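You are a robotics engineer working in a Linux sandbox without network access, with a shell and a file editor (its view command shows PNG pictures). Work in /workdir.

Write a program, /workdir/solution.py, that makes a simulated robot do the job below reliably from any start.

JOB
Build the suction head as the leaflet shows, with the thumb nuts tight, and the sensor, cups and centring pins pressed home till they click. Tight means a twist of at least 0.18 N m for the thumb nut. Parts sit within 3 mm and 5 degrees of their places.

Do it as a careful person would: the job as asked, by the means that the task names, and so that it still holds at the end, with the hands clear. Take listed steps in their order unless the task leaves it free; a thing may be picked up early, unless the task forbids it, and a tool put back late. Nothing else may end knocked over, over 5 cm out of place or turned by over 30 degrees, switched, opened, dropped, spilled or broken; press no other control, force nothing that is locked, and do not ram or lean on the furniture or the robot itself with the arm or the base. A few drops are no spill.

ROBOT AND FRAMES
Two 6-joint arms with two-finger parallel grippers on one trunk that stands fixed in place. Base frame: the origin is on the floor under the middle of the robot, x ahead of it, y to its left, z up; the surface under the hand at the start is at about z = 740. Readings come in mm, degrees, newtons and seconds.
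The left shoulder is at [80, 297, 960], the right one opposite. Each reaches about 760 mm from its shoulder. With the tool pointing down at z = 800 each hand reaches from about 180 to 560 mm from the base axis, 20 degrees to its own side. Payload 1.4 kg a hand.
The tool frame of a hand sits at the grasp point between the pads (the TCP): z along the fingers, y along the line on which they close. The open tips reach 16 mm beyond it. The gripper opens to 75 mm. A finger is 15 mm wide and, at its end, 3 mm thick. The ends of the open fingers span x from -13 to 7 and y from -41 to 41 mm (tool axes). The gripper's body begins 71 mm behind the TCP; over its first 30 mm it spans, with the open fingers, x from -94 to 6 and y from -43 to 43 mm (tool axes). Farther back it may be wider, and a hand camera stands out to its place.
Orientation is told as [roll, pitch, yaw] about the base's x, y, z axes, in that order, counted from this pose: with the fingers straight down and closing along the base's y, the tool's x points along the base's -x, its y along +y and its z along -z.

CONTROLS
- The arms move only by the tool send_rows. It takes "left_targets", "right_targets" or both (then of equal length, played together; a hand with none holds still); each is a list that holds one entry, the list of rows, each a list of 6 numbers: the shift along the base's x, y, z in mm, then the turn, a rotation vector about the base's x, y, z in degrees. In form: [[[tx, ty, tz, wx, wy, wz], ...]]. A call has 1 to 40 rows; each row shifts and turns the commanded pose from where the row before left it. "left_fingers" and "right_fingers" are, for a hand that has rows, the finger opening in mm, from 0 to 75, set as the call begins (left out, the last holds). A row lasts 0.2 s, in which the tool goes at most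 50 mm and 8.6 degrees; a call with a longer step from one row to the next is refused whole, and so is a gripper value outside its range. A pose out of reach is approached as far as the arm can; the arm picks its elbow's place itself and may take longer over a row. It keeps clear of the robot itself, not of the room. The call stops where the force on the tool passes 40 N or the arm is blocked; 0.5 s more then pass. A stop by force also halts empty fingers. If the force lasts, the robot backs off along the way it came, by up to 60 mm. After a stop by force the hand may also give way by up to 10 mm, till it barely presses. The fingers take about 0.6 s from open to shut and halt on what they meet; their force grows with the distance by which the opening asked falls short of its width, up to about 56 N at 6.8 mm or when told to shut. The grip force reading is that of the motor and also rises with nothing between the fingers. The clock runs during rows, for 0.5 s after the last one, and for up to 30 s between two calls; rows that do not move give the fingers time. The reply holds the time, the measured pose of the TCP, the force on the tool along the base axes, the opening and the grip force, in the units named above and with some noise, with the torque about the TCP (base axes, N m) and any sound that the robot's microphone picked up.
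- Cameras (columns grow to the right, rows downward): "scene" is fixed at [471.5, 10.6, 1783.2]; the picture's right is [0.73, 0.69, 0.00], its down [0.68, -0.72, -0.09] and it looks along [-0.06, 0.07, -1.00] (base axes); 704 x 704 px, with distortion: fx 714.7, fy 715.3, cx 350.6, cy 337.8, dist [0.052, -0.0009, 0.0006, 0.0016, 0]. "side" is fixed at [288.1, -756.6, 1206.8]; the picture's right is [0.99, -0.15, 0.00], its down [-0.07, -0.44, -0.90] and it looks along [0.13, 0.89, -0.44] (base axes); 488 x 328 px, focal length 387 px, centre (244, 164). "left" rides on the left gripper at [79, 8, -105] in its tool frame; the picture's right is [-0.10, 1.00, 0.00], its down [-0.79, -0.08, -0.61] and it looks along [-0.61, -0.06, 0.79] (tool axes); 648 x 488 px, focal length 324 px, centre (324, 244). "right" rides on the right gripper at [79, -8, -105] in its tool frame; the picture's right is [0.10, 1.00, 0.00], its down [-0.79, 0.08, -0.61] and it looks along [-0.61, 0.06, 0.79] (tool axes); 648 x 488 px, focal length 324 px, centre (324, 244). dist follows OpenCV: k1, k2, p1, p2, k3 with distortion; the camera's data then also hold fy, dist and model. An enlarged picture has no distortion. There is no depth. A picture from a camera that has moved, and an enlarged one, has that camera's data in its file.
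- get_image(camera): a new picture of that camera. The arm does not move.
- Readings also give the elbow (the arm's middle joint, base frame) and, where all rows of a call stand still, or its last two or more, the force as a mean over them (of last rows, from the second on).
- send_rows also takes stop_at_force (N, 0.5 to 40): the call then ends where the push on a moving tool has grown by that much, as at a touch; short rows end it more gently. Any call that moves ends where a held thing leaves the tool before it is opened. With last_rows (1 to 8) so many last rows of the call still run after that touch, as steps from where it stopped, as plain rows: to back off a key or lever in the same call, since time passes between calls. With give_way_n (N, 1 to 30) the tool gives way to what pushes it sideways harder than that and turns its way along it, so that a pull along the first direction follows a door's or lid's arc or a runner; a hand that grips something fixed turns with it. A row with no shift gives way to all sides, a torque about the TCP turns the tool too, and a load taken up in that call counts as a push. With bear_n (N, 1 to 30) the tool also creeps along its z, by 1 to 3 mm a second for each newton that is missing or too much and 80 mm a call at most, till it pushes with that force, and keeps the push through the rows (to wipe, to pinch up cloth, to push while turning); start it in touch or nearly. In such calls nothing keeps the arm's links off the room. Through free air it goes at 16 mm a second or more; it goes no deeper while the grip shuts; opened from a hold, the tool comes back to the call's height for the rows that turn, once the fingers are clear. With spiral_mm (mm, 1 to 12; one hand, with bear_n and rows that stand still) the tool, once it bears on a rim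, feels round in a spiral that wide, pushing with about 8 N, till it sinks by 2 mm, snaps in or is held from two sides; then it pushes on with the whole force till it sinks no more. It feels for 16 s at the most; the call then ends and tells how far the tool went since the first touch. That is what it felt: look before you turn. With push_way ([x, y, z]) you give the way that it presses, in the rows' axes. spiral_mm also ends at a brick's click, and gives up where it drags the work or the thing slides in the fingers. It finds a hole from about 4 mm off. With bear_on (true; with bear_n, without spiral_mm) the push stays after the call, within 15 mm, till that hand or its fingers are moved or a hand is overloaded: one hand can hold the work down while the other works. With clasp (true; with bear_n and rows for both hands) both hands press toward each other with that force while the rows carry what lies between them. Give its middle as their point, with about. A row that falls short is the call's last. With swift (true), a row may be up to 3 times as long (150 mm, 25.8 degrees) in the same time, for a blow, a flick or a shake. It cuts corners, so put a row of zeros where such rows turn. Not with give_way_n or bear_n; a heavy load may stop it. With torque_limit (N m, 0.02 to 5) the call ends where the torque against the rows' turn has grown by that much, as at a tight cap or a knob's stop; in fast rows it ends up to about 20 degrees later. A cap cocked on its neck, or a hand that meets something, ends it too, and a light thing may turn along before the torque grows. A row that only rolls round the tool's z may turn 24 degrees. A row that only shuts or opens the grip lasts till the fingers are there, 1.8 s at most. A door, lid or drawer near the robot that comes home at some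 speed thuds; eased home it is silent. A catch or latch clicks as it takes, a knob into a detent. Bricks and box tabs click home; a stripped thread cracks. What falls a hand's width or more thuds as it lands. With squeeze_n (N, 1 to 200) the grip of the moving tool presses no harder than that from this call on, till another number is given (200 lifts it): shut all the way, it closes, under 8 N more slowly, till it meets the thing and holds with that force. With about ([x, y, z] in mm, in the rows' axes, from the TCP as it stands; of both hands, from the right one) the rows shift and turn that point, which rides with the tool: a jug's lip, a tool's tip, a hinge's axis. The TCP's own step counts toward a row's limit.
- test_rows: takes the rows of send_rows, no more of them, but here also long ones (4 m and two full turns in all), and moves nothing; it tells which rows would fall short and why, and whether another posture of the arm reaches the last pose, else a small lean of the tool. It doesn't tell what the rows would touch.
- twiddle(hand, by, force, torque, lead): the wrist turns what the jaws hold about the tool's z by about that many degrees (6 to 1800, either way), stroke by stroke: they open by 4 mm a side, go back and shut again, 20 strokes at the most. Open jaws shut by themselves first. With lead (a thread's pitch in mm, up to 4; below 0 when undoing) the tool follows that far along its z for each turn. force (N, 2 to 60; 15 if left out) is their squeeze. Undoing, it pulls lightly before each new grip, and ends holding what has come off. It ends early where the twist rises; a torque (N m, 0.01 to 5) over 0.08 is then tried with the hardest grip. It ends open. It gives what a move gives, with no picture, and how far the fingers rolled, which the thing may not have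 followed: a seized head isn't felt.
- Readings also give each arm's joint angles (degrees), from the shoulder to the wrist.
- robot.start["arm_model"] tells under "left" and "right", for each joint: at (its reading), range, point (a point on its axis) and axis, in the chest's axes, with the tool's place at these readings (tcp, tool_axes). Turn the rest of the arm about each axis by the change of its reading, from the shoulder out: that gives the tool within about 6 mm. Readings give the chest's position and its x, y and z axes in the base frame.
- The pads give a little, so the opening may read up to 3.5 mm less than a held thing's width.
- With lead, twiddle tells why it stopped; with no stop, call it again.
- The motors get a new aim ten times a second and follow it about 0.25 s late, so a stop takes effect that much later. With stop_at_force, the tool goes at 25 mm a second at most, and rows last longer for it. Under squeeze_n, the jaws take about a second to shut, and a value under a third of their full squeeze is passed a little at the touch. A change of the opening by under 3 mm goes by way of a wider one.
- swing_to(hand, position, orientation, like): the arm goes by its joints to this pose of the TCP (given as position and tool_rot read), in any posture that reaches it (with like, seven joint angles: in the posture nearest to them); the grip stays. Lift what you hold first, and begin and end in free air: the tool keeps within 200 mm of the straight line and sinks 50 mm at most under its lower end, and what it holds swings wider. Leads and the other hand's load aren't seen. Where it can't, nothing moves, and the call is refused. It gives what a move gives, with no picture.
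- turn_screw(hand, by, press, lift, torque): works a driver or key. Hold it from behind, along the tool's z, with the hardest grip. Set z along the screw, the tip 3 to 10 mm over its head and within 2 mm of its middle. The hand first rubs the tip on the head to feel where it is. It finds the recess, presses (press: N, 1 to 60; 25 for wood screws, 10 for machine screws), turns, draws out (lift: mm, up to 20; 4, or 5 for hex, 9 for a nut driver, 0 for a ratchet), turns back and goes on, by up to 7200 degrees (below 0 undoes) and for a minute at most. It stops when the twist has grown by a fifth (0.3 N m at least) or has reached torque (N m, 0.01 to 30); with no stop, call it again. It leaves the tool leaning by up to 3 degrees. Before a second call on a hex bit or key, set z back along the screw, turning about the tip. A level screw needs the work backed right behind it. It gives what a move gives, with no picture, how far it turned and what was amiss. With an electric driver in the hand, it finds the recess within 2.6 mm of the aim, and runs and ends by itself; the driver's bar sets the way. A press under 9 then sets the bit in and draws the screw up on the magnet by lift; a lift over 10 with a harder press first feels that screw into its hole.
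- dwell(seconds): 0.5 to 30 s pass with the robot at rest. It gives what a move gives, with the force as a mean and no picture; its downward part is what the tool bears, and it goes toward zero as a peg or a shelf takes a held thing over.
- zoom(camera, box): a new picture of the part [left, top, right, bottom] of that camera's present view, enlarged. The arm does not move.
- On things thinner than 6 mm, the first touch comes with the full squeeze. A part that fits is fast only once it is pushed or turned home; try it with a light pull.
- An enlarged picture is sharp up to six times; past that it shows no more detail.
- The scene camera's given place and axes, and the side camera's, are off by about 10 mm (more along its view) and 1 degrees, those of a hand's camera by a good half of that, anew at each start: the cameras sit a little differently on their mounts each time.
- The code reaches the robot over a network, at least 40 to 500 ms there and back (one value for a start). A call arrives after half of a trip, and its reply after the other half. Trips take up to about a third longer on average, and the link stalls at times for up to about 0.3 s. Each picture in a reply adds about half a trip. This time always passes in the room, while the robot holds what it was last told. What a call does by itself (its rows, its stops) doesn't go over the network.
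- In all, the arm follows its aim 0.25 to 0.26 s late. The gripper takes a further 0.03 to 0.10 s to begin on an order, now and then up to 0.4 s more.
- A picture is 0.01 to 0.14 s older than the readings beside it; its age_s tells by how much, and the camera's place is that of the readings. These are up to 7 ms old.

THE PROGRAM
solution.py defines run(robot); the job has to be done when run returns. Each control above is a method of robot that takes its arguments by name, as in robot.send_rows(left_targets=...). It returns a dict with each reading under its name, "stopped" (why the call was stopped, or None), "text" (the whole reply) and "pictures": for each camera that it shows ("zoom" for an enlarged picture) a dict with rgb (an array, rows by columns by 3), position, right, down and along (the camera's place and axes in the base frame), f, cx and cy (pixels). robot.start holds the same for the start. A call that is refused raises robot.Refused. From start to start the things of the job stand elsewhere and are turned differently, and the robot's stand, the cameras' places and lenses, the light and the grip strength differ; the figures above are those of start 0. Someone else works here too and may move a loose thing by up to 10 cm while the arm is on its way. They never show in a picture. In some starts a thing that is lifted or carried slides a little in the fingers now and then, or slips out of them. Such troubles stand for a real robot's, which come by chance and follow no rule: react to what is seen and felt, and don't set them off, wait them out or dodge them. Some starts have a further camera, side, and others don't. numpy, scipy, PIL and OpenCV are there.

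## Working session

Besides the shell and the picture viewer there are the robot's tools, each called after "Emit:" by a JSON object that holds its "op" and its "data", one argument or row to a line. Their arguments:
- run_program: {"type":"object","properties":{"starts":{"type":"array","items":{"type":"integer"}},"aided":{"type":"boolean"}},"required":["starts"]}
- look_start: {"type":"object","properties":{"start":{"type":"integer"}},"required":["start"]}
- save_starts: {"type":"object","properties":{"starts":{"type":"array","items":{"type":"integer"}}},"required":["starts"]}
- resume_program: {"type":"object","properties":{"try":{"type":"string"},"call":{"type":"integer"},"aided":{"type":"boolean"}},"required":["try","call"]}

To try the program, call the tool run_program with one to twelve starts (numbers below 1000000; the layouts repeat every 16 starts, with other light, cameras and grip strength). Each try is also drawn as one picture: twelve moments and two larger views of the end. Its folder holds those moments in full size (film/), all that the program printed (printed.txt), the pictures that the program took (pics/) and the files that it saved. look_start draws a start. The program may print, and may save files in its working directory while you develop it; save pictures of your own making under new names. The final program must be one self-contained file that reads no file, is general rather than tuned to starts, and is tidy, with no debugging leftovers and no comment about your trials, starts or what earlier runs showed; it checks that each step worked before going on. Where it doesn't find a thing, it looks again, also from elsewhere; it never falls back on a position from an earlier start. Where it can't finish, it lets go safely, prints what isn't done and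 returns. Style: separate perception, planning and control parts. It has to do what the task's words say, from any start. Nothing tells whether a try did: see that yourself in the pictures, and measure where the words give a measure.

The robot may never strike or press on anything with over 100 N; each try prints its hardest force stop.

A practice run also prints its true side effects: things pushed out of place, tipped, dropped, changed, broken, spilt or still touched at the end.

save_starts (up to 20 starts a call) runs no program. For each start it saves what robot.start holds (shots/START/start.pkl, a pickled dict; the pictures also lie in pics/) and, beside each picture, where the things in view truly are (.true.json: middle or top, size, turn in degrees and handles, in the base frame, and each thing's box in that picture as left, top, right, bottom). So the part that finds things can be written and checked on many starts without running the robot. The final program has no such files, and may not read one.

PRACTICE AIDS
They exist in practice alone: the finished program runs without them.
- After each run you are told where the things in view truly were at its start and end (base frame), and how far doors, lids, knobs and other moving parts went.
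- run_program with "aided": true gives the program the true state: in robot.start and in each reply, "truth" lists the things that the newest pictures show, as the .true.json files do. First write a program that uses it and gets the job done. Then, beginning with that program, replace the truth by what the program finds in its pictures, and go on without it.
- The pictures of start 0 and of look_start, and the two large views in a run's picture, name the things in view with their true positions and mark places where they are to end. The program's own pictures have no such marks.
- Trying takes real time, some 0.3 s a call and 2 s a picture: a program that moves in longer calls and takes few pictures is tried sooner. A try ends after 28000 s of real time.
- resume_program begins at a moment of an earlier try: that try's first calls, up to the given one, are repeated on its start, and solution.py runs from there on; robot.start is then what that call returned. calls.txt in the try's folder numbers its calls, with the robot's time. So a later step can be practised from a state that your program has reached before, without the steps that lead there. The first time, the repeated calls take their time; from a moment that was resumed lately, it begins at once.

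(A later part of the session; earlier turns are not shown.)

```bash
cd /workdir; cat src/a_head.py src/b_geom.py src/c_shapes.py
```

```text
"""Builds the suction head of the leaflet with two arms.

The parts of this file, in order: geometry, the shapes of the things, perception, the model of
the arms, planning, control, and the job itself. Lengths are in mm and angles in degrees.
Poses are 4 x 4 matrices.
"""
import itertools
import math

import cv2
import numpy as np
from scipy.spatial import ConvexHull
from scipy.spatial.transform import Rotation

# ======================================================================================
# Geometry
# ======================================================================================

X, Y, Z = np.eye(3)


def unit(v):
    v = np.asarray(v, float)
    return v / max(np.linalg.norm(v), 1e-12)


def turn(vector):
    """Rotation matrix of a rotation vector in degrees."""
    return cv2.Rodrigues(np.radians(np.asarray(vector, float)))[0]


def turn_vector(R):
    return Rotation.from_matrix(R[:3, :3]).as_rotvec(degrees=True)


def turn_between(a, b):
    """The least rotation that takes direction a to direction b."""
    axis = np.cross(a, b)
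    if np.linalg.norm(axis) < 1e-9:
        axis = np.cross(a, X if abs(unit(a)[0]) < 0.9 else Y)
    return turn(unit(axis) * angle(a, b))


def angle(a, b):
    return math.degrees(math.acos(np.clip(unit(a) @ unit(b), -1, 1)))


def heading(v):
    return math.degrees(math.atan2(v[1], v[0]))


def wrap(degrees, period=360.0):
    return (degrees + period / 2) % period - period / 2


def pose(p=(0, 0, 0), R=None):
    T = np.eye(4)
    T[:3, 3] = p
    if R is not None:
        T[:3, :3] = R[:3, :3]
    return T


def inverse(T):
    return pose(-T[:3, :3].T @ T[:3, 3], T[:3, :3].T)


def apply(T, points):
    return np.asarray(points, float) @ T[:3, :3].T + T[:3, 3]


def shifted(T, by):
    return pose(T[:3, 3] + by, T)


def nudged(T, step, about=None):
    """T after a shift step[:3] and a turn step[3:] about a point (its own origin if none)."""
    about = T[:3, 3] if about is None else about
    R = turn(step[3:])
    return pose(R @ (T[:3, 3] - about) + about + step[:3], R @ T[:3, :3])


def step_between(A, B, about=None):
    """The step for which nudged(A, step, about) is B."""
    about = A[:3, 3] if about is None else about
    D = B @ inverse(A)
    return np.r_[apply(D, about) - about, turn_vector(D)]


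def cross_matrix(v):
    return np.array([[0, -v[2], v[1]], [v[2], 0, -v[0]], [-v[1], v[0], 0]])


def lever(offset):
    """Maps a step about one point to the same step about a point that much farther on."""
    J = np.eye(6)
    J[:3, 3:] = -cross_matrix(offset) * math.pi / 180
    return J


def turned(covariance, R):
    """The covariance of a step, told in other axes."""
    both = np.kron(np.eye(2), R[:3, :3])
    return both @ covariance @ both.T


def spread_of(shift, tilt, axes=np.eye(3)):
    """Covariance of a step whose parts along the given axes have these standard deviations."""
    return turned(np.diag(np.r_[np.ones(3) * shift, np.ones(3) * tilt] ** 2), axes)


class Lathe:
    """A body of revolution about z; the profile is a list of (radius, z) from the bottom up."""

    def __init__(self, profile, at=(0, 0, 0), rings=(), smooth=(), drawn=True):
        self.profile = np.array(profile, float)
        self.at = np.array(at, float)
        self.drawn = drawn
        self.rings = [p for k, p in enumerate(profile) if k not in smooth] + list(rings)
        low, high = self.profile[:-1], self.profile[1:]
        walls = high[:, 1] > low[:, 1]
        self.r0, self.z0, self.z1 = low[walls, 0], low[walls, 1], high[walls, 1]
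        self.slope = (high[walls, 0] - self.r0) / (self.z1 - self.z0)
        ring = np.array([[math.cos(a), math.sin(a), 0] for a in np.arange(12) * math.pi / 6])
        self.corners = np.vstack([ring * r + z * Z for r, z in self.profile]) + self.at

    def edges(self, eye, spacing):
        """Points on the rims and on the outline as seen from eye, with their tangents."""
        points, tangents = [], []
        for r, z in self.rings:
            a = np.linspace(0, 2 * math.pi, max(10, int(2 * math.pi * r / spacing)), endpoint=False)
            points.append(np.c_[r * np.cos(a), r * np.sin(a), np.full(len(a), z)])
            tangents.append(np.c_[-np.sin(a), np.cos(a), 0 * a])
        e = eye - self.at
        for r, z0, z1, slope in zip(self.r0, self.z0, self.z1, self.slope):
            cosine = (r + slope * (e[2] - z0)) / max(math.hypot(e[0], e[1]), 1e-6)
            count = int((z1 - z0) / spacing + 0.5)
            if abs(cosine) > 0.97 or not count:
                continue
            rise = (np.arange(count) + 0.5) / count * (z1 - z0)
            for side in (-1, 1):
                a = math.atan2(e[1], e[0]) + side * math.acos(cosine)
                out = np.array([math.cos(a), math.sin(a), 0])
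                points.append(np.outer(r + slope * rise, out) + np.outer(z0 + rise, Z))
                tangents.append(np.tile(unit(slope * out + Z), (count, 1)))
        return np.vstack(points) + self.at, np.vstack(tangents)

    def hides(self, eye, points, grow):
        """Which sight lines from eye to the points pass through the body, grown by so much."""
        e = eye - self.at
        d = points - eye
        dz = np.where(np.abs(d[:, 2]) < 1e-6, 1e-6, d[:, 2])[:, None]
        ta, tb = (self.z0 - grow - e[2]) / dz, (self.z1 + grow - e[2]) / dz
        t0, t1 = np.maximum(np.minimum(ta, tb), 0), np.minimum(np.maximum(ta, tb), 1)
        r, dr = self.r0 + grow + self.slope * (e[2] - self.z0), self.slope * dz
        a = (d[:, :2] ** 2).sum(1)[:, None] - dr ** 2
        b = (d[:, :2] @ e[:2])[:, None] - r * dr
        c = e[:2] @ e[:2] - r ** 2
        middle = np.clip(-b / np.where(a > 1e-9, a, 1e-9), t0, t1)
        least = np.minimum.reduce([(a * t + 2 * b) * t + c for t in (t0, t1, middle)])
        return ((t0 < t1) & (least < 0)).any(1)

    def skin(self, spacing):
        """Points all over the surface."""
        outline = np.vstack([(0, self.profile[0, 1]), self.profile, (0, self.profile[-1, 1])])
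        points = []
        for a, b in zip(outline, outline[1:]):
            for r, z in np.linspace(a, b, int(np.linalg.norm(b - a) / spacing) + 2)[:-1]:
                around = np.linspace(0, 2 * math.pi, int(2 * math.pi * r / spacing) + 2)[:-1]
                points.append(np.c_[r * np.cos(around), r * np.sin(around), z + 0 * around])
        return np.vstack(points) + self.at

    def distance(self, points):
        """Distance of points from the body, roughly; below zero inside it."""
        p = points - self.at
        z = np.clip(p[:, 2:], self.z0, self.z1)
        out = np.hypot(p[:, :1], p[:, 1:2]) - self.r0 - self.slope * (z - self.z0)
        return np.where(out > 0, np.hypot(out, p[:, 2:] - z),
                        np.where(z == p[:, 2:], out, np.abs(p[:, 2:] - z))).min(1)


class Solid:
    """The convex hull of some corners."""

    def __init__(self, corners, lines=None, drawn=True):
        hull = ConvexHull(corners)
        self.corners = hull.points[hull.vertices]
        self.planes = np.unique(hull.equations.round(5), axis=0)
        self.faces = hull.points[hull.simplices]
        self.drawn = drawn
        if lines is None:
            lines = [hull.points[np.delete(face, k)]
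                     for i, face in enumerate(hull.simplices) for k, j in enumerate(hull.neighbors[i])
                     if i < j and hull.equations[i, :3] @ hull.equations[j, :3] < 0.9]
        self.lines = np.array(lines, float)

    def edges(self, eye, spacing):
        points, tangents = [], []
        for a, b in self.lines:
            count = max(1, int(np.linalg.norm(b - a) / spacing / 1.5))
            points.append(a + np.outer((np.arange(count) + 0.5) / count, b - a))
            tangents.append(np.tile(unit(b - a), (count, 1)))
        return np.vstack(points), np.vstack(tangents)

    def hides(self, eye, points, grow):
        height = self.planes[:, :3] @ eye + self.planes[:, 3] - grow
        rate = (points - eye) @ self.planes[:, :3].T
        t = -height / np.where(np.abs(rate) < 1e-9, 1e-9, rate)
        enter = np.where(rate < 0, t, 0).max(1)
        leave = np.where(rate >= 0, t, 1).min(1)
        return np.maximum(enter, 0) < np.minimum(leave, 1)

    def skin(self, spacing):
        points = []
        for face in self.faces:
            sides = np.linalg.norm(np.roll(face, 1, 0) - np.roll(face, 2, 0), axis=1)
            apex, b, c = np.roll(face, -sides.argmin(), 0)
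            for share in np.linspace(0, 1, int(sides.max() / spacing) + 2):
                count = int(share * sides.min() / spacing) + 2
                points.append(apex + share * (np.linspace(b, c, count) - apex))
        return np.vstack(points)

    def distance(self, points):
        return (points @ self.planes[:, :3].T + self.planes[:, 3]).max(1)


def box(xs, ys, zs, **more):
    return Solid(list(itertools.product(xs, ys, zs)), **more)


class Shape:
    """A rigid body made of lathes and solids."""

    def __init__(self, *pieces):
        self.pieces = pieces
        self.corners = np.vstack([piece.corners for piece in pieces])
        self.middle = (self.corners.min(0) + self.corners.max(0)) / 2
        self.radius = np.linalg.norm(self.corners - self.middle, axis=1).max()
        self._skins = {}

    def skin(self, spacing):
        """Points on the surface, about so far apart; the corners are among them."""
        if spacing not in self._skins:
            points = np.vstack([piece.skin(spacing) for piece in self.pieces])
            points = points[self.distance(points) > -0.5]
            points = points[np.argsort(-np.linalg.norm(points - self.middle, axis=1))]
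            _, first = np.unique((points / (0.8 * spacing)).round(), axis=0, return_index=True)
            self._skins[spacing] = points[first]
        return self._skins[spacing]

    def edges(self, eye, spacing):
        found = [piece.edges(eye, spacing) for piece in self.pieces if piece.drawn]
        return np.vstack([f[0] for f in found]), np.vstack([f[1] for f in found])

    def hides(self, eye, points, grow=-0.15):
        hidden = np.zeros(len(points), bool)
        d = points - eye
        t = np.clip(d @ (self.middle - eye) / (d * d).sum(1), 0, 1)
        near = np.linalg.norm(eye + d * t[:, None] - self.middle, axis=1) < self.radius + 3
        if near.any():
            hidden[near] = np.any([piece.hides(eye, points[near], grow) for piece in self.pieces], 0)
        return hidden

    def distance(self, points):
        return np.min([piece.distance(points) for piece in self.pieces], 0)


# ======================================================================================
# The shapes of the things. Each has its origin in the middle of its underside.
# ======================================================================================

SIDES = (-1, 1)
PLATE_TOP, SOCKET_TOP, DOWEL_TOP, STUD_TOP, TRAY_TOP = 14.0, 34.0, 26.0, 90.0, 12.0
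STUDS = [(100.0 * i, 55.0 * j) for i in SIDES for j in SIDES]
BUSHINGS = [(102.5 * i, 0.0) for i in SIDES]
COLLAR, BLOCK_PLACE = (38.0, 0.0), (-28.0, 0.0)
BARBS, BAR_TOP, BARB_FOOT, BARB_TOP = (-55.0, 0.0, 55.0), 15.7, 24.0, 33.0
SENSOR_HOLDER, PIN_HOLDERS = (95.0, -35.0), [(0.0, 30.0 * i) for i in SIDES]


def post(place, radius, low, high, chamfer=1.0):
    return Lathe([(radius, low), (radius, high - chamfer), (radius - chamfer, high)],
                 (*place, 0), smooth=(1,))


def tube(place, radius, bore, low, high):
    return Lathe([(radius, low), (radius, high)], (*place, 0), rings=[(bore, high)])


def hole(place, radius, z):
    return Lathe([(radius, z - 0.01), (radius, z)], (*place, 0), smooth=(0,))


class Kind:
    """A sort of thing.

    A kind that is round looks the same however it is turned about z; the others look the same
    after half a turn, if at all. One that is reversible also looks the same upside down.
    """

    def __init__(self, name, *pieces, is_round=False, reversible=False):
        self.name, self.shape = name, Shape(*pieces)
        self.is_round, self.reversible = is_round, reversible
        self.height = self.shape.corners[:, 2].max()


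FRAME = Kind("frame",
             *[box((-120, 120), (40 * s, 70 * s), (8, PLATE_TOP)) for s in SIDES],
             *[box(xs, (-40, 40), (8, PLATE_TOP)) for xs in ((-120, -85), (-66, 60), (85, 120))],
             *[post(place, 3.9, PLATE_TOP, STUD_TOP) for place in STUDS],
             *[tube(place, 9.9, 5.0, PLATE_TOP, SOCKET_TOP) for place in BUSHINGS],
             tube(COLLAR, 10.8, 6.1, PLATE_TOP, SOCKET_TOP),
             *[post((BLOCK_PLACE[0] + 19 * s, 0), 2.9, PLATE_TOP, DOWEL_TOP) for s in SIDES])
SENSOR_TRAY = Kind("sensor tray", box((-145, 145), (-65, 65), (0, TRAY_TOP)),
                   *[post((x, 30 * s), 2.8, TRAY_TOP, 21) for x in (-110, -55, 0) for s in SIDES],
                   tube(SENSOR_HOLDER, 10.7, 6.4, TRAY_TOP, 31.7))
PIN_TRAY = Kind("pin tray", box((-145, 145), (-65, 65), (0, TRAY_TOP)),
                *[post((x, 30 * s), 4.0, TRAY_TOP, 26.4) for x in (55, 110) for s in SIDES],
                *[tube(place, 9.6, 5.4, TRAY_TOP, 31.5) for place in PIN_HOLDERS])
LEAFLET = Kind("leaflet", Solid([(x, 210 * s, z) for s in SIDES
                                 for x, z in ((0, 0), (148, 266), (152, 0))]))
SENSOR = Kind("sensor", Lathe([(5.9, 0), (5.9, 68), (5.9, 81.3), (5.2, 82)], smooth=(2,)),
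              is_round=True)
BLOCK = Kind("vacuum block", box((-28, 28), (-18, 18), (0, 30)),
             *[hole((19 * s, 0), 3.4, 30) for s in SIDES],
             *[tube((0, 9 * s), 5.0, 1.8, 37.8, 41) for s in SIDES],
             *[Lathe([(5.5, 30), (5.5, 37)], (0, 9 * s, 0), drawn=False) for s in SIDES])
SLEEVE = Kind("spacer sleeve", Lathe([(9, 0), (9, 45)], rings=[(4.5, 0), (4.5, 45)]),
              is_round=True, reversible=True)
RAIL = Kind("cup rail", box((-115, 115), (-14, 14), (0, BAR_TOP)),
            *[hole((100 * s, 0), 4.6, BAR_TOP) for s in SIDES],
            *[Lathe([(6.7, BAR_TOP), (6.7, BARB_FOOT)], (x, 0, 0)) for x in BARBS],
            *[post((x, 0), 2.8, BARB_FOOT, BARB_TOP, 0.7) for x in BARBS])
NUT = Kind("thumb nut", Lathe([(8.7, 0), (8.7, 4.7), (13, 4.7), (13, 17)],
                              rings=[(4.4, 0), (4.4, 17)]), is_round=True)
CUP = Kind("suction cup", Lathe([(6.8, 0), (6.8, 9.5), (11.2, 14), (7, 17.2), (11.2, 21.5),
                                 (7, 24), (12, 27.2), (12, 28)], smooth=(1, 3, 5, 6)),
           is_round=True)
PIN = Kind("centring pin", Lathe([(5, 0), (5, 20), (7.5, 20), (7.5, 95.6), (2, 112)], smooth=(3,)),
           is_round=True)
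PLATFORM = Shape(box((-120, 160), (-430, 430), (790, 862)),
                 *[Lathe([(48, 862), (48, 1010)], (60, 300 * s, 0)) for s in SIDES],
                 Lathe([(35, 862), (35, 1500)], (-60, 0, 0)))

# The gripper, in the tool frame.
FINGERTIP, WIDE_OPEN = 16.0, 75.0


def finger_shape(side):
    """One finger, with its pad on the plane y = 0. It is a plate that widens toward the palm."""
    stations = ((FINGERTIP, -6.1, 0, 2.85), (-10.7, -28.8, 0.7, 7.6), (-46.5, -63.5, 3.9, 22.5))
    tip, knee, root = np.array([[(x, side * y, z) for x in (6.3, back) for y in (inner, outer)]
                                for z, back, inner, outer in stations])
    return Shape(Solid(np.r_[tip, knee], lines=[(tip[1], knee[1]), (tip[2], knee[2]),
                                                (tip[0], tip[1]), (tip[0], tip[2])]),
                 Solid(np.r_[knee, root], lines=[(knee[1], root[1]),
                                                 (knee[2], (knee[2] + root[2]) / 2)]),
                 Solid([(x, side * y, z) for y in (4, 24)
                        for x, z in ((7, -46.5), (-64, -46.5), (-95, -54), (-95, -70), (7, -70))],
                       drawn=False))


FINGERS = [finger_shape(side) for side in SIDES]
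PALM = Shape(box((-95, 7), (-43, 43), (-102, -64)), Lathe([(32, -165), (32, -100)], (-44, 0, 0)))
WRIST = Shape(box((-85, 30), (-45, 45), (-265, -150)))
CAMERA = Shape(box((65, 103), (-26, 26), (-133, -91)), box((0, 80), (-14, 14), (-135, -108)))


def fingers_at(opening):
    return [(shape, pose(Y * side * (opening / 2 - 0.1))) for shape, side in zip(FINGERS, SIDES)]
```

```bash
cd /workdir; cat src/d_fit.py src/f_arm.py
```

```text
# ======================================================================================
# Perception: pictures, and fitting shapes to their edges
# ======================================================================================

class View:
    """One picture with its lens. Things in it are told in the camera's own frame."""

    def __init__(self, picture):
        self.rgb = np.ascontiguousarray(picture["rgb"])
        self.f = float(picture["f"])
        self.centre = np.array([picture["cx"], picture["cy"]], float) - 0.5
        self.size = np.array(self.rgb.shape[1::-1])
        axes = np.c_[picture["right"], picture["down"], picture["along"]]
        self.told = pose(picture["position"], Rotation.from_matrix(axes).as_matrix())
        self.tone = cv2.GaussianBlur(np.sqrt(self.rgb.astype(np.float32) + 6) * 16, (0, 0), 0.8)
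        self._slopes = None

    def project(self, points):
        points = np.asarray(points, float)
        return self.f * points[..., :2] / np.maximum(points[..., 2:], 1e-3) + self.centre

    def ray(self, pixel):
        return np.r_[(np.asarray(pixel, float) - self.centre) / self.f, 1]

    def holds(self, pixels, border=3):
        return ((pixels >= border) & (pixels <= self.size - 1 - border)).all(-1)

    def sample(self, image, pixels):
        pixels = np.asarray(pixels, np.float32)
        grid = pixels.reshape(len(pixels), -1, 2)
        values = cv2.remap(image, grid, None, cv2.INTER_LINEAR, borderMode=cv2.BORDER_REPLICATE)
        return values.reshape(pixels.shape[:-1] + image.shape[2:])

    def slopes(self):
        """How clear an edge each pixel lies on, for eight directions of the edge's normal."""
        if self._slopes is None:
            soft = cv2.GaussianBlur(self.tone, (0, 0), 0.8)
            gx, gy = (cv2.Sobel(soft, cv2.CV_32F, k, 1 - k, scale=1 / 8) for k in (1, 0))
            xx, xy, yy = (gx * gx).sum(2), (gx * gy).sum(2), (gy * gy).sum(2)
            power = xx + yy + 1e-6
            clear = power / (power + 16)
            self._slopes = np.empty((8,) + power.shape, np.uint8)
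            for k in range(8):
                c, s = math.cos(k * math.pi / 8), math.sin(k * math.pi / 8)
                share = (c * c * xx + 2 * c * s * xy + s * s * yy) / power
                self._slopes[k] = 255 * clear * share ** 6
        return self._slopes


def visible_edges(view, shape, T, screens=(), spacing=5.0):
    """Edge points of a shape at T that the camera sees: places, pixels and normals in the picture.

    screens are (shape, pose) of the things that may stand in front of it.
    """
    eye = inverse(T)[:3, 3]
    step = spacing * max(np.linalg.norm(eye - shape.middle), 60) / view.f
    local, tangents = shape.edges(eye, step)
    points = apply(T, local)
    keep = (points[:, 2] > 25) & view.holds(view.project(points))
    local, tangents, points = local[keep], tangents[keep], points[keep]
    keep = ~shape.hides(eye, local)
    for other, at in screens:
        if keep.any():
            back = inverse(at)
            keep[keep] = ~other.hides(back[:3, 3], apply(back, points[keep]), 0.8)
    points, tangents = points[keep], tangents[keep] @ T[:3, :3].T
    pixels = view.project(points)
    along = view.project(points + 0.01 * tangents) - pixels
    along /= np.linalg.norm(along, axis=1, keepdims=True) + 1e-12
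    return points, pixels, np.c_[-along[:, 1], along[:, 0]]


def edge_candidates(view, pixels, normals, reach, count=4):
    """The clearest edges across each pixel: their offsets along the normal and their weights."""
    offsets = np.arange(-reach - 2, reach + 3)
    line = pixels[:, None] + offsets[:, None] * normals[:, None]
    along = np.c_[normals[:, 1], -normals[:, 0]][:, None]
    tones = sum(view.sample(view.tone, line + k * along) for k in (-1.5, 0, 1.5)) / 3
    slope = np.linalg.norm(tones[:, 2:] - tones[:, :-2], axis=2) / 2
    left, mid, right = slope[:, :-2], slope[:, 1:-1], slope[:, 2:]
    peaks = np.where((mid >= left) & (mid > right), mid, 0)
    best = np.argsort(-peaks, axis=1)[:, :count]
    left, mid, right, peak = (np.take_along_axis(a, best, 1) for a in (left, mid, right, peaks))
    where = best - reach + np.clip((left - right) / (2 * (left - 2 * mid + right) - 1e-9), -0.5, 0.5)
    return where, peak ** 2 / (peak ** 2 + 3.5 ** 2) * (peak > 1.2)


class Sighting:
    """What a fit found: the pose, how well the edges bear it out and how much they tell.

    information is the inverse covariance of a step about the point `about`.
    """

    def __init__(self, T, about, information, support, count):
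        self.T, self.about, self.information = T, about, information
        self.support, self.count = support, count


def fit(views, things, T, spread, screens=(), reach=8, about=None, rounds=3, expected=None):
    """Fits the pose T of a group of things, each (shape, pose in the group), to the views' edges.

    All views are from one camera at one place. spread is the covariance of the likely step from
    the expected pose (T if none), about the point `about`; reach is how many pixels off the edges
    may be at T.
    """
    start, prior = T if expected is None else expected, np.linalg.inv(spread)
    if about is None:
        about = apply(start @ things[0][1], things[0][0].middle)
    anchor = apply(inverse(start), about)
    finest = max(view.f for view in views)
    found = Sighting(T, about, np.zeros((6, 6)), 0.0, 0)
    for stage in range(rounds):
        now = reach * (3.0 / reach) ** (stage / max(rounds - 1, 1)) if reach > 3 else 3
        rows = []
        for view in views:
            span = max(3, int(now * view.f / finest + 0.5))
            for k, (shape, at) in enumerate(things):
                others = [(s, T @ a) for j, (s, a) in enumerate(things) if j != k]
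                points, pixels, normals = visible_edges(view, shape, T @ at, others + list(screens))
                if len(points):
                    where, weight = edge_candidates(view, pixels, normals, span)
                    where += ((pixels - view.centre) * normals).sum(1)[:, None]
                    rows.append((apply(inverse(T), points), normals, where, weight,
                                 np.full(len(points), view.f), np.full(len(points), span)))
        if not rows:
            return found
        local, normals, where, weight, f, span = (np.concatenate(a) for a in zip(*rows))
        for width in (0.55, 0.45, 0.36, 0.3, 0.25):
            p, centre = apply(T, local), apply(T, anchor)
            flat = (p[:, :2] * normals).sum(1) / p[:, 2]
            miss = where - (f * flat)[:, None]
            sigma = np.maximum(span * width, 0.9)[:, None]
            likely = weight * np.exp(-0.5 * (miss / sigma) ** 2)
            total = likely.sum(1)
            trust = total / (total + 0.15)
            miss = (likely * miss).sum(1) / (total + 1e-9)
            slope = np.c_[normals, -flat] * (f / p[:, 2])[:, None]
            J = np.c_[slope, np.cross(p - centre, slope) * math.pi / 180]
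            weighted = J * (trust / (2.0 * sigma[:, 0]) ** 2)[:, None]
            information = weighted.T @ J
            step = np.linalg.solve(information + prior,
                                   weighted.T @ miss - prior @ step_between(start, T, about))
            T = nudged(T, step, centre)
        found = Sighting(T, apply(T, anchor), information, float(likely.max(1).mean()), len(local))
    return found


def search(view, things, T, screens=(), reach=30, rolls=(0,), keep=3):
    """Slides and rolls the picture of a group of things over a view; gives the best poses."""
    parts = [visible_edges(view, shape, T @ at, screens, 7.0) for shape, at in things]
    points, pixels, normals = (np.concatenate(a) for a in zip(*parts))
    if len(points) < 8:
        return [T]
    every = max(1, len(points) // 300)
    pixels, normals = pixels[::every], normals[::every]
    stride = max(1, int(reach / 14))
    kernel = np.ones((2 * (stride // 2) + 3,) * 2, np.uint8)
    maps = np.array([cv2.blur(cv2.dilate(s, kernel), (3, 3)) for s in view.slopes()])
    shifts = np.arange(-(reach // stride), reach // stride + 1, dtype=int) * stride
    middle, peaks = pixels.mean(0), []
    for roll in rolls:
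        R = turn(roll * Z)[:2, :2]
        u, v = ((pixels - middle) @ R.T + middle).round().astype(int).T
        way = np.round(np.arctan2(*(normals @ R.T).T[::-1]) / (math.pi / 8)).astype(int) % 8
        rows = np.clip(v[:, None] + shifts, 0, view.size[1] - 1)[:, :, None]
        columns = np.clip(u[:, None] + shifts, 0, view.size[0] - 1)[:, None, :]
        score = maps[way[:, None, None], rows, columns].mean(0, dtype=np.float32)
        for i, j in zip(*np.nonzero(score == cv2.dilate(score, np.ones((5, 5), np.uint8)))):
            peaks.append((-score[i, j], roll, shifts[j], shifts[i]))
    poses = []
    for _, roll, du, dv in sorted(peaks)[:keep]:
        ray = unit(view.ray(middle))
        R = turn_between(ray, view.ray(middle + (du, dv))) @ turn(ray * roll)
        poses.append(pose(R=R) @ T)
    return poses


# ======================================================================================
# The model of the arms: their linkage, and how far they truly are from where they read
# ======================================================================================

HANDS = ("left", "right")
TOOL_DOWN = np.diag([-1.0, 1.0, -1.0])


def turns_about(axis, degrees):
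    """Rotation matrices about base axis 0, 1 or 2, for an array of angles."""
    c, s = np.cos(np.radians(degrees)), np.sin(np.radians(degrees))
    R = np.zeros(np.shape(c) + (3, 3))
    i, j = (axis + 1) % 3, (axis + 2) % 3
    R[..., axis, axis], R[..., i, i], R[..., j, j], R[..., i, j], R[..., j, i] = 1, c, c, -s, s
    return R


def poses(p, R):
    """Poses from arrays of places and rotations."""
    T = np.zeros(np.broadcast_shapes(np.shape(p)[:-1], np.shape(R)[:-2]) + (4, 4))
    T[..., :3, :3], T[..., :3, 3], T[..., 3, 3] = R, p, 1
    return T


class Linkage:
    """The six joints of one arm. All methods also take arrays of joint sets or poses."""

    LOW = np.array([-148.0, -88, 24, -88, 2, -118])
    HIGH = np.array([173.0, 118, 175, 88, 178, 118])
    OFFSET, UPPER, FORE, BEND, NECK = 20.0, 264.0, 252.25, 13.76, 73.9
    TO_TCP = np.array([44.0, 0, 166.3])

    def __init__(self, hand):
        self.mirror = 1 if hand == "right" else -1
        self.shoulder = np.array([60.0, -300 * self.mirror, 960])

    def chain(self, q):
        """The places of the shoulder, the elbow and the two wrist joints."""
        swing = np.radians(self.mirror * q[..., :1])
        out = np.cos(swing) * X + np.sin(swing) * Y
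        pitches = np.radians(np.cumsum(q[..., 1:4], -1) - (0, self.BEND, 0))[..., None]
        links = (np.sin(pitches) * out[..., None, :] + np.cos(pitches) * Z) \
            * np.array([[self.UPPER], [self.FORE], [self.NECK]])
        first = (self.shoulder + self.OFFSET * out)[..., None, :]
        return np.cumsum(np.concatenate([first, links], -2), -2)

    def pose(self, q):
        R = (turns_about(2, self.mirror * q[..., 0]) @ turns_about(1, q[..., 1:4].sum(-1) - 180)
             @ turns_about(0, self.mirror * (90 - q[..., 4]))
             @ turns_about(2, -self.mirror * q[..., 5]) @ TOOL_DOWN)
        return poses(self.chain(q)[..., 3, :] + R @ self.TO_TCP, R)

    def joints(self, T):
        """The joints for a pose; not a number where it is too far."""
        wrist = T[..., :3, 3] - T[..., :3, :3] @ self.TO_TCP - self.shoulder
        swing = np.degrees(np.arctan2(wrist[..., 1], wrist[..., 0]))
        M = turns_about(2, -swing) @ T[..., :3, :3] @ TOOL_DOWN
        pitch = np.arctan2(M[..., 0, 2], M[..., 2, 2]) + math.pi
        out = np.hypot(wrist[..., 0], wrist[..., 1]) - self.OFFSET - self.NECK * np.sin(pitch)
        up = wrist[..., 2] - self.NECK * np.cos(pitch)
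        cosine = (out ** 2 + up ** 2 - self.UPPER ** 2 - self.FORE ** 2) / (2 * self.UPPER * self.FORE)
        elbow = np.arccos(np.where(np.abs(cosine) < 1, cosine, np.nan))
        lift = np.arctan2(out, up) - np.arctan2(self.FORE * np.sin(elbow),
                                                self.UPPER + self.FORE * np.cos(elbow))
        yaw = np.arcsin(np.clip(M[..., 1, 2], -1, 1))
        roll = np.arctan2(M[..., 1, 0], M[..., 1, 1])
        q = np.degrees(np.stack([self.mirror * np.radians(swing), lift, elbow, pitch - lift - elbow,
                                 self.mirror * yaw, -self.mirror * roll], -1))
        return q + (0, 0, self.BEND, -self.BEND, 90, 0)

    def slack(self, q):
        """How many degrees the joints are inside their ranges."""
        return np.nan_to_num(np.minimum(q - self.LOW, self.HIGH - q).min(-1), nan=-90)


class Calibration:
    """A Kalman filter over the errors of both arms and the place of the frame.

    For each arm it holds the joints' offsets and sag, the error of the hand camera's mount and a
    remainder that is forgotten as the arm moves on. It learns from every sight of the frame.
    """

    BASE, FRAME_PLACE = slice(0, 6), slice(6, 9)
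    JOINTS, TOOL, MOUNT, REST = slice(0, 9), slice(9, 15), slice(15, 21), slice(21, 27)
    REST_SPREAD = np.array([0.8, 0.8, 0.8, 0.2, 0.2, 0.2])
    PIVOT = np.array([450.0, 0, 740])

    def __init__(self, frame):
        self.links = {hand: Linkage(hand) for hand in HANDS}
        self.frame_at_first = frame
        per_arm = np.r_[[2.5] * 6, [1.0] * 3, [1.0] * 3, [0.3] * 3, [5.0] * 3, [0.4] * 3,
                        self.REST_SPREAD]
        spread = np.r_[15, 15, 8, 0.3, 0.3, 1.2, [0.01] * 3, per_arm, per_arm]
        self.x, self.P = np.zeros(len(spread)), np.diag(spread ** 2)
        self.own = {hand: 9 + 27 * k + np.arange(27) for k, hand in enumerate(HANDS)}

    def _parts(self, hand, x):
        own = x[self.own[hand]]
        before = nudged(np.eye(4), x[self.BASE], self.PIVOT)
        after = nudged(np.eye(4), own[self.TOOL] + own[self.REST])
        return before, own[self.JOINTS], after

    def _bend(self, hand, q, errors):
        """How far the links stand from the joints' readings."""
        chain = self.links[hand].chain(q)
        out = np.linalg.norm((chain - chain[..., 3:, :])[..., :2], axis=-1)
        pitch = np.radians(q[..., 1:4].sum(-1))
        loads = np.stack([out[..., 0] / 400 - 1, out[..., 1] / 250 - 1, np.sin(pitch)], -1)
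        return errors[:6] + (loads * errors[6:]) @ np.eye(6)[1:4]

    def tool(self, hand, q, x=None):
        """The true pose of the tool at these joint readings."""
        before, errors, after = self._parts(hand, self.x if x is None else x)
        return before @ self.links[hand].pose(q + self._bend(hand, q, errors)) @ after

    def joints(self, hand, T):
        """The joint readings at which the tool truly has this pose."""
        before, errors, after = self._parts(hand, self.x)
        links = self.links[hand].joints(inverse(before) @ T @ inverse(after))
        return links - self._bend(hand, links - self._bend(hand, links, errors), errors)

    def mount(self, hand, x=None):
        """The pose of the hand camera in the tool frame."""
        s = self.links[hand].mirror
        right, along = unit([0.0972 * s, 0.9953, 0]), unit([-0.6096, 0.0595 * s, 0.7905])
        down = unit(np.cross(along, right))
        nominal = pose([79.3, -7.75 * s, -104.6], np.c_[np.cross(down, along), down, along])
        return nudged(nominal, (self.x if x is None else x)[self.own[hand]][self.MOUNT])

    def camera(self, hand, q, x=None):
        return self.tool(hand, q, x) @ self.mount(hand, x)

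    def frame(self, x=None):
        dx, dy, yaw = (self.x if x is None else x)[self.FRAME_PLACE]
        return nudged(self.frame_at_first, np.array([dx, dy, 0, 0, 0, yaw]))

    def _slopes(self, seen, about):
        """How the pose seen(x) changes with the state, as steps about a point."""
        T = seen(self.x)
        return np.array([step_between(T, seen(self.x + 1e-3 * d), about) / 1e-3
                         for d in np.eye(len(self.x))]).T

    def expect(self, seen, about):
        """The covariance of the pose seen(x), which is one as a camera sees it."""
        H = self._slopes(seen, about)
        return H @ self.P @ H.T

    def learn(self, seen, sighting, floor):
        """Takes in a sighting of the pose seen(x); floor is the covariance it can't get under."""
        noise = np.linalg.inv(sighting.information + 1e-6 * np.eye(6)) + floor
        before = self.x.copy()
        for _ in range(2):
            H = self._slopes(seen, sighting.about)
            back = step_between(sighting.T, seen(self.x), sighting.about)
            gain = self.P @ H.T @ np.linalg.inv(H @ self.P @ H.T + noise)
            self.x = before + gain @ (H @ (self.x - before) - back)
        self.P -= gain @ H @ self.P
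        self.P = (self.P + self.P.T) / 2

    def arm_moved(self, hand, degrees):
        keep = 0.9 * math.exp(-degrees / 60)
        rest = self.own[hand][self.REST]
        self.x[rest] *= keep
        self.P[rest] *= keep
        self.P[:, rest] *= keep
        self.P[rest, rest] += (1 - keep ** 2) * self.REST_SPREAD ** 2

    def frame_disturbed(self, shift, yaw):
        at = np.arange(len(self.x))[self.FRAME_PLACE]
        self.P[at, at] += np.array([shift, shift, yaw]) ** 2
```

```bash
cd /workdir; cat src/g_world.py src/h_eyes.py src/m_control.py
```

```text
# ======================================================================================
# What is known of the workplace
# ======================================================================================

class Thing:
    """A thing with its pose on the table, on the frame or in a hand.

    doubt is the covariance of a step about its middle, in the axes of what carries it.
    """

    def __init__(self, kind, local, doubt, carrier="table"):
        self.kind, self.local, self.doubt, self.carrier = kind, local, doubt, carrier


class Body:
    """The link to the robot, with its newest readings."""

    def __init__(self, robot):
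        self.robot, self.readings = robot, dict(robot.start)

    def call(self, control, **arguments):
        reply = getattr(self.robot, control)(**arguments)
        self.readings.update((key, value) for key, value in reply.items() if key != "pictures")
        return reply

    def joints(self, hand):
        """The joint angles, from the tool's pose, which is read more finely than they are."""
        R = Rotation.from_euler("xyz", self.readings[hand + "_tool_rot"], degrees=True).as_matrix()
        fine = Linkage(hand).joints(pose(self.readings[hand + "_position"], R @ TOOL_DOWN))
        coarse = np.delete(np.array(self.readings[hand + "_joint angles"], float), 2)
        return fine if np.abs(fine - coarse).max() < 1.5 else coarse

    def opening(self, hand):
        return float(self.readings[hand + "_opening"])


class World:
    """The things, and where they and the hands are."""

    def __init__(self, body, frame):
        self.body, self.calibration = body, Calibration(frame)
        self.table = frame[2, 3]
        self.frame = Thing(FRAME, np.eye(4), np.zeros((6, 6)), "frame")
        self.things = [self.frame]

    def carrier_pose(self, carrier):
        if carrier in HANDS:
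            return self.calibration.tool(carrier, self.body.joints(carrier))
        return self.calibration.frame() if carrier == "frame" else np.eye(4)

    def pose(self, thing):
        return self.carrier_pose(thing.carrier) @ thing.local

    def hand_over(self, thing, carrier, T=None):
        """Notes that something else now carries a thing, where it is or at the pose T."""
        T = self.pose(thing) if T is None else T
        change = inverse(self.carrier_pose(carrier)) @ self.carrier_pose(thing.carrier)
        thing.local, thing.doubt = inverse(self.carrier_pose(carrier)) @ T, turned(thing.doubt, change)
        thing.carrier = carrier

    def load(self, hand):
        return next((thing for thing in self.things if thing.carrier == hand), None)

    def gripper(self, hand):
        """The shapes of a hand, in its tool frame."""
        return fingers_at(self.body.opening(hand)) + [(PALM, np.eye(4))]

    def screens(self, camera, but=()):
        """All that may hide something from a camera, in the camera's frame."""
        back = inverse(camera)
        found = [(t.kind.shape, back @ self.pose(t)) for t in self.things if t not in but]
        for hand in HANDS:
            tool = back @ self.carrier_pose(hand)
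            found += [(shape, tool @ at) for shape, at in self.gripper(hand)]
        return found

# ======================================================================================
# Perception: looking with the hand cameras
# ======================================================================================

class Eye:
    """The camera on one hand."""

    def __init__(self, world, hand):
        self.world, self.hand, self.calibration = world, hand, world.calibration
        self.views = []

    def camera(self, x=None):
        return self.calibration.camera(self.hand, self.world.body.joints(self.hand), x)

    def look(self, closely_at=None, radius=30.0):
        """Takes a picture, and an enlarged one of a ball round a point if one is given."""
        body = self.world.body
        self.views = [View(body.call("get_image", camera=self.hand)["pictures"][self.hand])]
        if closely_at is not None:
            view, point = self.views[0], apply(inverse(self.camera()), closely_at)
            times = np.clip(view.size[1] / 2 / (view.f * radius / max(point[2], 50)), 1.5, 4)
            half = view.size / times / 2
            middle = np.clip(view.project(point), half, view.size - half)
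            part = [int(v) for v in np.r_[middle - half, middle + half]]
            self.views.append(View(body.call("zoom", camera=self.hand, box=part)["pictures"]["zoom"]))

    def _best_fit(self, group, T, doubt, screens, about):
        """Fits a group in the newest pictures, searching as widely as the doubt asks for."""
        wide, finest = self.views[0], max(view.f for view in self.views)
        points = apply(T @ group[0][1], group[0][0].corners[::5])
        slips = [np.sqrt(np.trace((lever(p - about) @ doubt @ lever(p - about).T)[:3, :3]))
                 / max(p[2], 80) for p in points[:: max(1, len(points) // 8)]]
        reach = float(np.clip(2.5 * wide.f * np.median(slips), 4, 60))
        starts = [T]
        if reach > 7:
            rolls = (-6, -3, 0, 3, 6) if reach > 30 else (0,)
            starts += search(wide, group, T, screens, int(reach), rolls)
        found = max((fit([wide], group, start, doubt, screens, 7, about, expected=T) for start in starts),
                    key=lambda sighting: sighting.support)
        if len(self.views) > 1:
            found = fit(self.views, group, found.T, doubt, screens, int(2.5 * finest / wide.f), about,
                        expected=T)
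        return found

    def learn_mount(self):
        """Finds the camera's place on the hand from the fingers' outlines."""
        def seen(x):
            return inverse(self.calibration.mount(self.hand, x))

        T = seen(self.calibration.x)
        about, fingers = T[:3, 3], fingers_at(self.world.body.opening(self.hand))
        doubt = self.calibration.expect(seen, about)
        found = max((fit(self.views, fingers, shifted(T, (dx, dy, 0)), doubt, (), 9, about, expected=T)
                     for dx in (-8, -3, 3, 8) for dy in (-8, -3, 3, 8)), key=lambda s: s.support)
        if found.support > 0.5:
            self.calibration.learn(seen, found, spread_of(0.1, 0.2))
        return found.support > 0.5

    def learn_from_frame(self):
        """Corrects the calibration by the frame, if that is well in view."""
        def seen(x):
            return inverse(self.camera(x)) @ self.calibration.frame(x)

        T = seen(self.calibration.x)
        about = T[:3, 3]
        screens = self.world.screens(self.camera(), but=[self.world.frame])
        found = self._best_fit([(FRAME.shape, np.eye(4))], T, self.calibration.expect(seen, about),
                               screens, about)
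        good = found.support > 0.5 and found.count > 80
        if good:
            self.calibration.learn(seen, found, spread_of(0.1, 0.04))
        return good

    def sight(self, thing, doubt=None, local=None):
        """Fits a thing in the newest pictures, from where it is thought to be."""
        to_camera = inverse(self.camera()) @ self.world.carrier_pose(thing.carrier)
        T = to_camera @ (thing.local if local is None else local)
        about = apply(T, thing.kind.shape.middle)
        doubt = turned(thing.doubt if doubt is None else doubt, to_camera)
        found = self._best_fit([(thing.kind.shape, np.eye(4))], T, doubt,
                               self.world.screens(self.camera(), but=[thing]), about)
        found.local = inverse(to_camera) @ found.T
        found.doubt = turned(np.linalg.inv(found.information + np.linalg.inv(doubt)), inverse(to_camera))
        return found

# ======================================================================================
# Control: moving one arm
# ======================================================================================

STILL = [0.0] * 6


class Arm:
    """Drives one arm by its joints.

    Friction keeps each joint short of its aim, so the aim is led ahead by that much.
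    """

    LAG = np.array([0.25, 0.78, 0.62, 0.38, 0.35, 0.4])

    def __init__(self, world, hand):
        self.world, self.body, self.hand = world, world.body, hand
        self.calibration, self.links = world.calibration, world.calibration.links[hand]
        self.eye = Eye(world, hand)
        self.aim, self.stop_lag = self.q, self.LAG.copy()

    @property
    def q(self):
        return self.body.joints(self.hand)

    @property
    def tool(self):
        return self.world.carrier_pose(self.hand)

    @property
    def opening(self):
        return self.body.opening(self.hand)

    def act(self, control, **arguments):
        """Makes a call that may move this arm."""
        before = self.q
        reply = self.body.call(control, **arguments)
        self.calibration.arm_moved(self.hand, np.abs(self.q - before).max())
        return reply

    def send(self, rows, opening=None, **options):
        options[self.hand + "_targets"] = [[[float(v) for v in row] for row in rows]]
        if opening is not None:
            options[self.hand + "_fingers"] = float(np.clip(opening, 0, WIDE_OPEN))
        return self.act("send_rows", **options)

    def rows_to(self, aims, pace):
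        """Rows that lead the aim through these joint sets, at most `pace` mm a row."""
        marks = np.vstack([self.aim, aims])
        T = self.links.pose(marks)
        steps = np.array([step_between(a, b) for a, b in zip(T, T[1:])])
        lengths = np.maximum(np.linalg.norm(steps[:, :3], axis=1) / pace,
                             np.linalg.norm(steps[:, 3:], axis=1) / min(7.0, pace / 4))
        along = np.r_[0, np.cumsum(lengths + 1e-9)]
        count = int(along[-1]) + 1
        weights = np.ones(count + 2 * (count > 2))
        weights[[0, -1]] = 0.5
        at = np.r_[0, np.cumsum(weights)] / weights.sum() * along[-1]
        T = self.links.pose(np.array([np.interp(at, along, column) for column in marks.T]).T)
        return [step_between(a, b) for a, b in zip(T, T[1:])]

    def follow(self, path, pace=40.0, opening=None, rest=0, **options):
        """Moves through joint sets that lie close together. Gives the last reply."""
        lead, last, aims = self.aim - self.q, self.q, []
        for q in path:
            lead = np.clip(lead + 8 * (q - last), -self.LAG, self.LAG)
            aims.append(q + lead)
            last = q
        rows = self.rows_to(np.array(aims), pace) + [STILL] * rest
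        for first in range(0, len(rows), 40):
            reply = self.send(rows[first:first + 40], opening, **options)
            if reply["stopped"]:
                self.aim = self.q
                return reply
        self.aim = aims[-1]
        return reply

    def set_aim(self, *aims):
        """Gives the joints these aims, one row each."""
        T = self.links.pose(np.array([self.aim, *aims]))
        reply = self.send([step_between(a, b) for a, b in zip(T, T[1:])] + [STILL])
        self.aim = self.q if reply["stopped"] else aims[-1]
        return reply

    def relax(self):
        """Sets the aim to where the arm is, so that it no longer pushes."""
        self.aim = self.q
        self.act("swing_to", hand=self.hand, position=self.body.readings[self.hand + "_position"],
                 orientation=self.body.readings[self.hand + "_tool_rot"])

    def levers(self, point):
        """How far a point of the tool moves for a degree of each joint."""
        places = self.calibration.tool(self.hand, self.q + np.vstack([0 * self.q, np.eye(6) / 10]))
        places = places[:, :3, :3] @ point + places[:, :3, 3]
        return 10 * (places[1:] - places[0]).T

    def trim(self, point, goal, way, tolerance=0.4, tries=6):
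        """Puts a point of the tool on a line, by the two wrist joints, which move most finely.

        A joint only stops well after a run-up. Gives how far off the point stays.
        """
        across = np.linalg.svd(way[None])[2][1:]
        for attempt in range(tries + 1):
            q, miss = self.q, across @ (goal - apply(self.tool, point))
            if np.linalg.norm(miss) < tolerance or attempt == tries:
                return np.linalg.norm(miss)
            levers = across @ self.levers(point)[:, 3:5]
            need = np.linalg.solve(levers, miss)
            need *= np.abs(need) * np.linalg.norm(levers, axis=0) > 0.6 * tolerance
            need = np.r_[0, 0, 0, np.clip(need, -2.5, 2.5), 0]
            side = np.sign(need)
            back = q + side * np.minimum(np.abs(need) - 0.5 - self.LAG, 0)
            aim = q + need + side * self.stop_lag
            self.set_aim(back, back, (back + aim) / 2, (back + 7 * aim) / 8, aim)
            lag = np.clip(side * (aim - self.q), 0, 1)
            self.stop_lag += 0.6 * np.abs(side) * (lag - self.stop_lag)
            print('   trim',miss.round(2),need[3:5].round(2),(lag[3:5]*100).round(),((self.q-q)*100).round()) # DEV

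    def line(self, goal):
        """The joint sets of a straight move of the tool."""
        return self.calibration.joints(self.hand, straight(self.tool, goal))


def straight(A, B, spacing=6.0):
    """Poses on the straight way from A to B, without A."""
    step = step_between(A, B)
    count = int(max(np.linalg.norm(step[:3]) / spacing, np.linalg.norm(step[3:]) / (spacing / 3))) + 1
    return np.array([nudged(A, step * (k + 1) / count) for k in range(count)])
```

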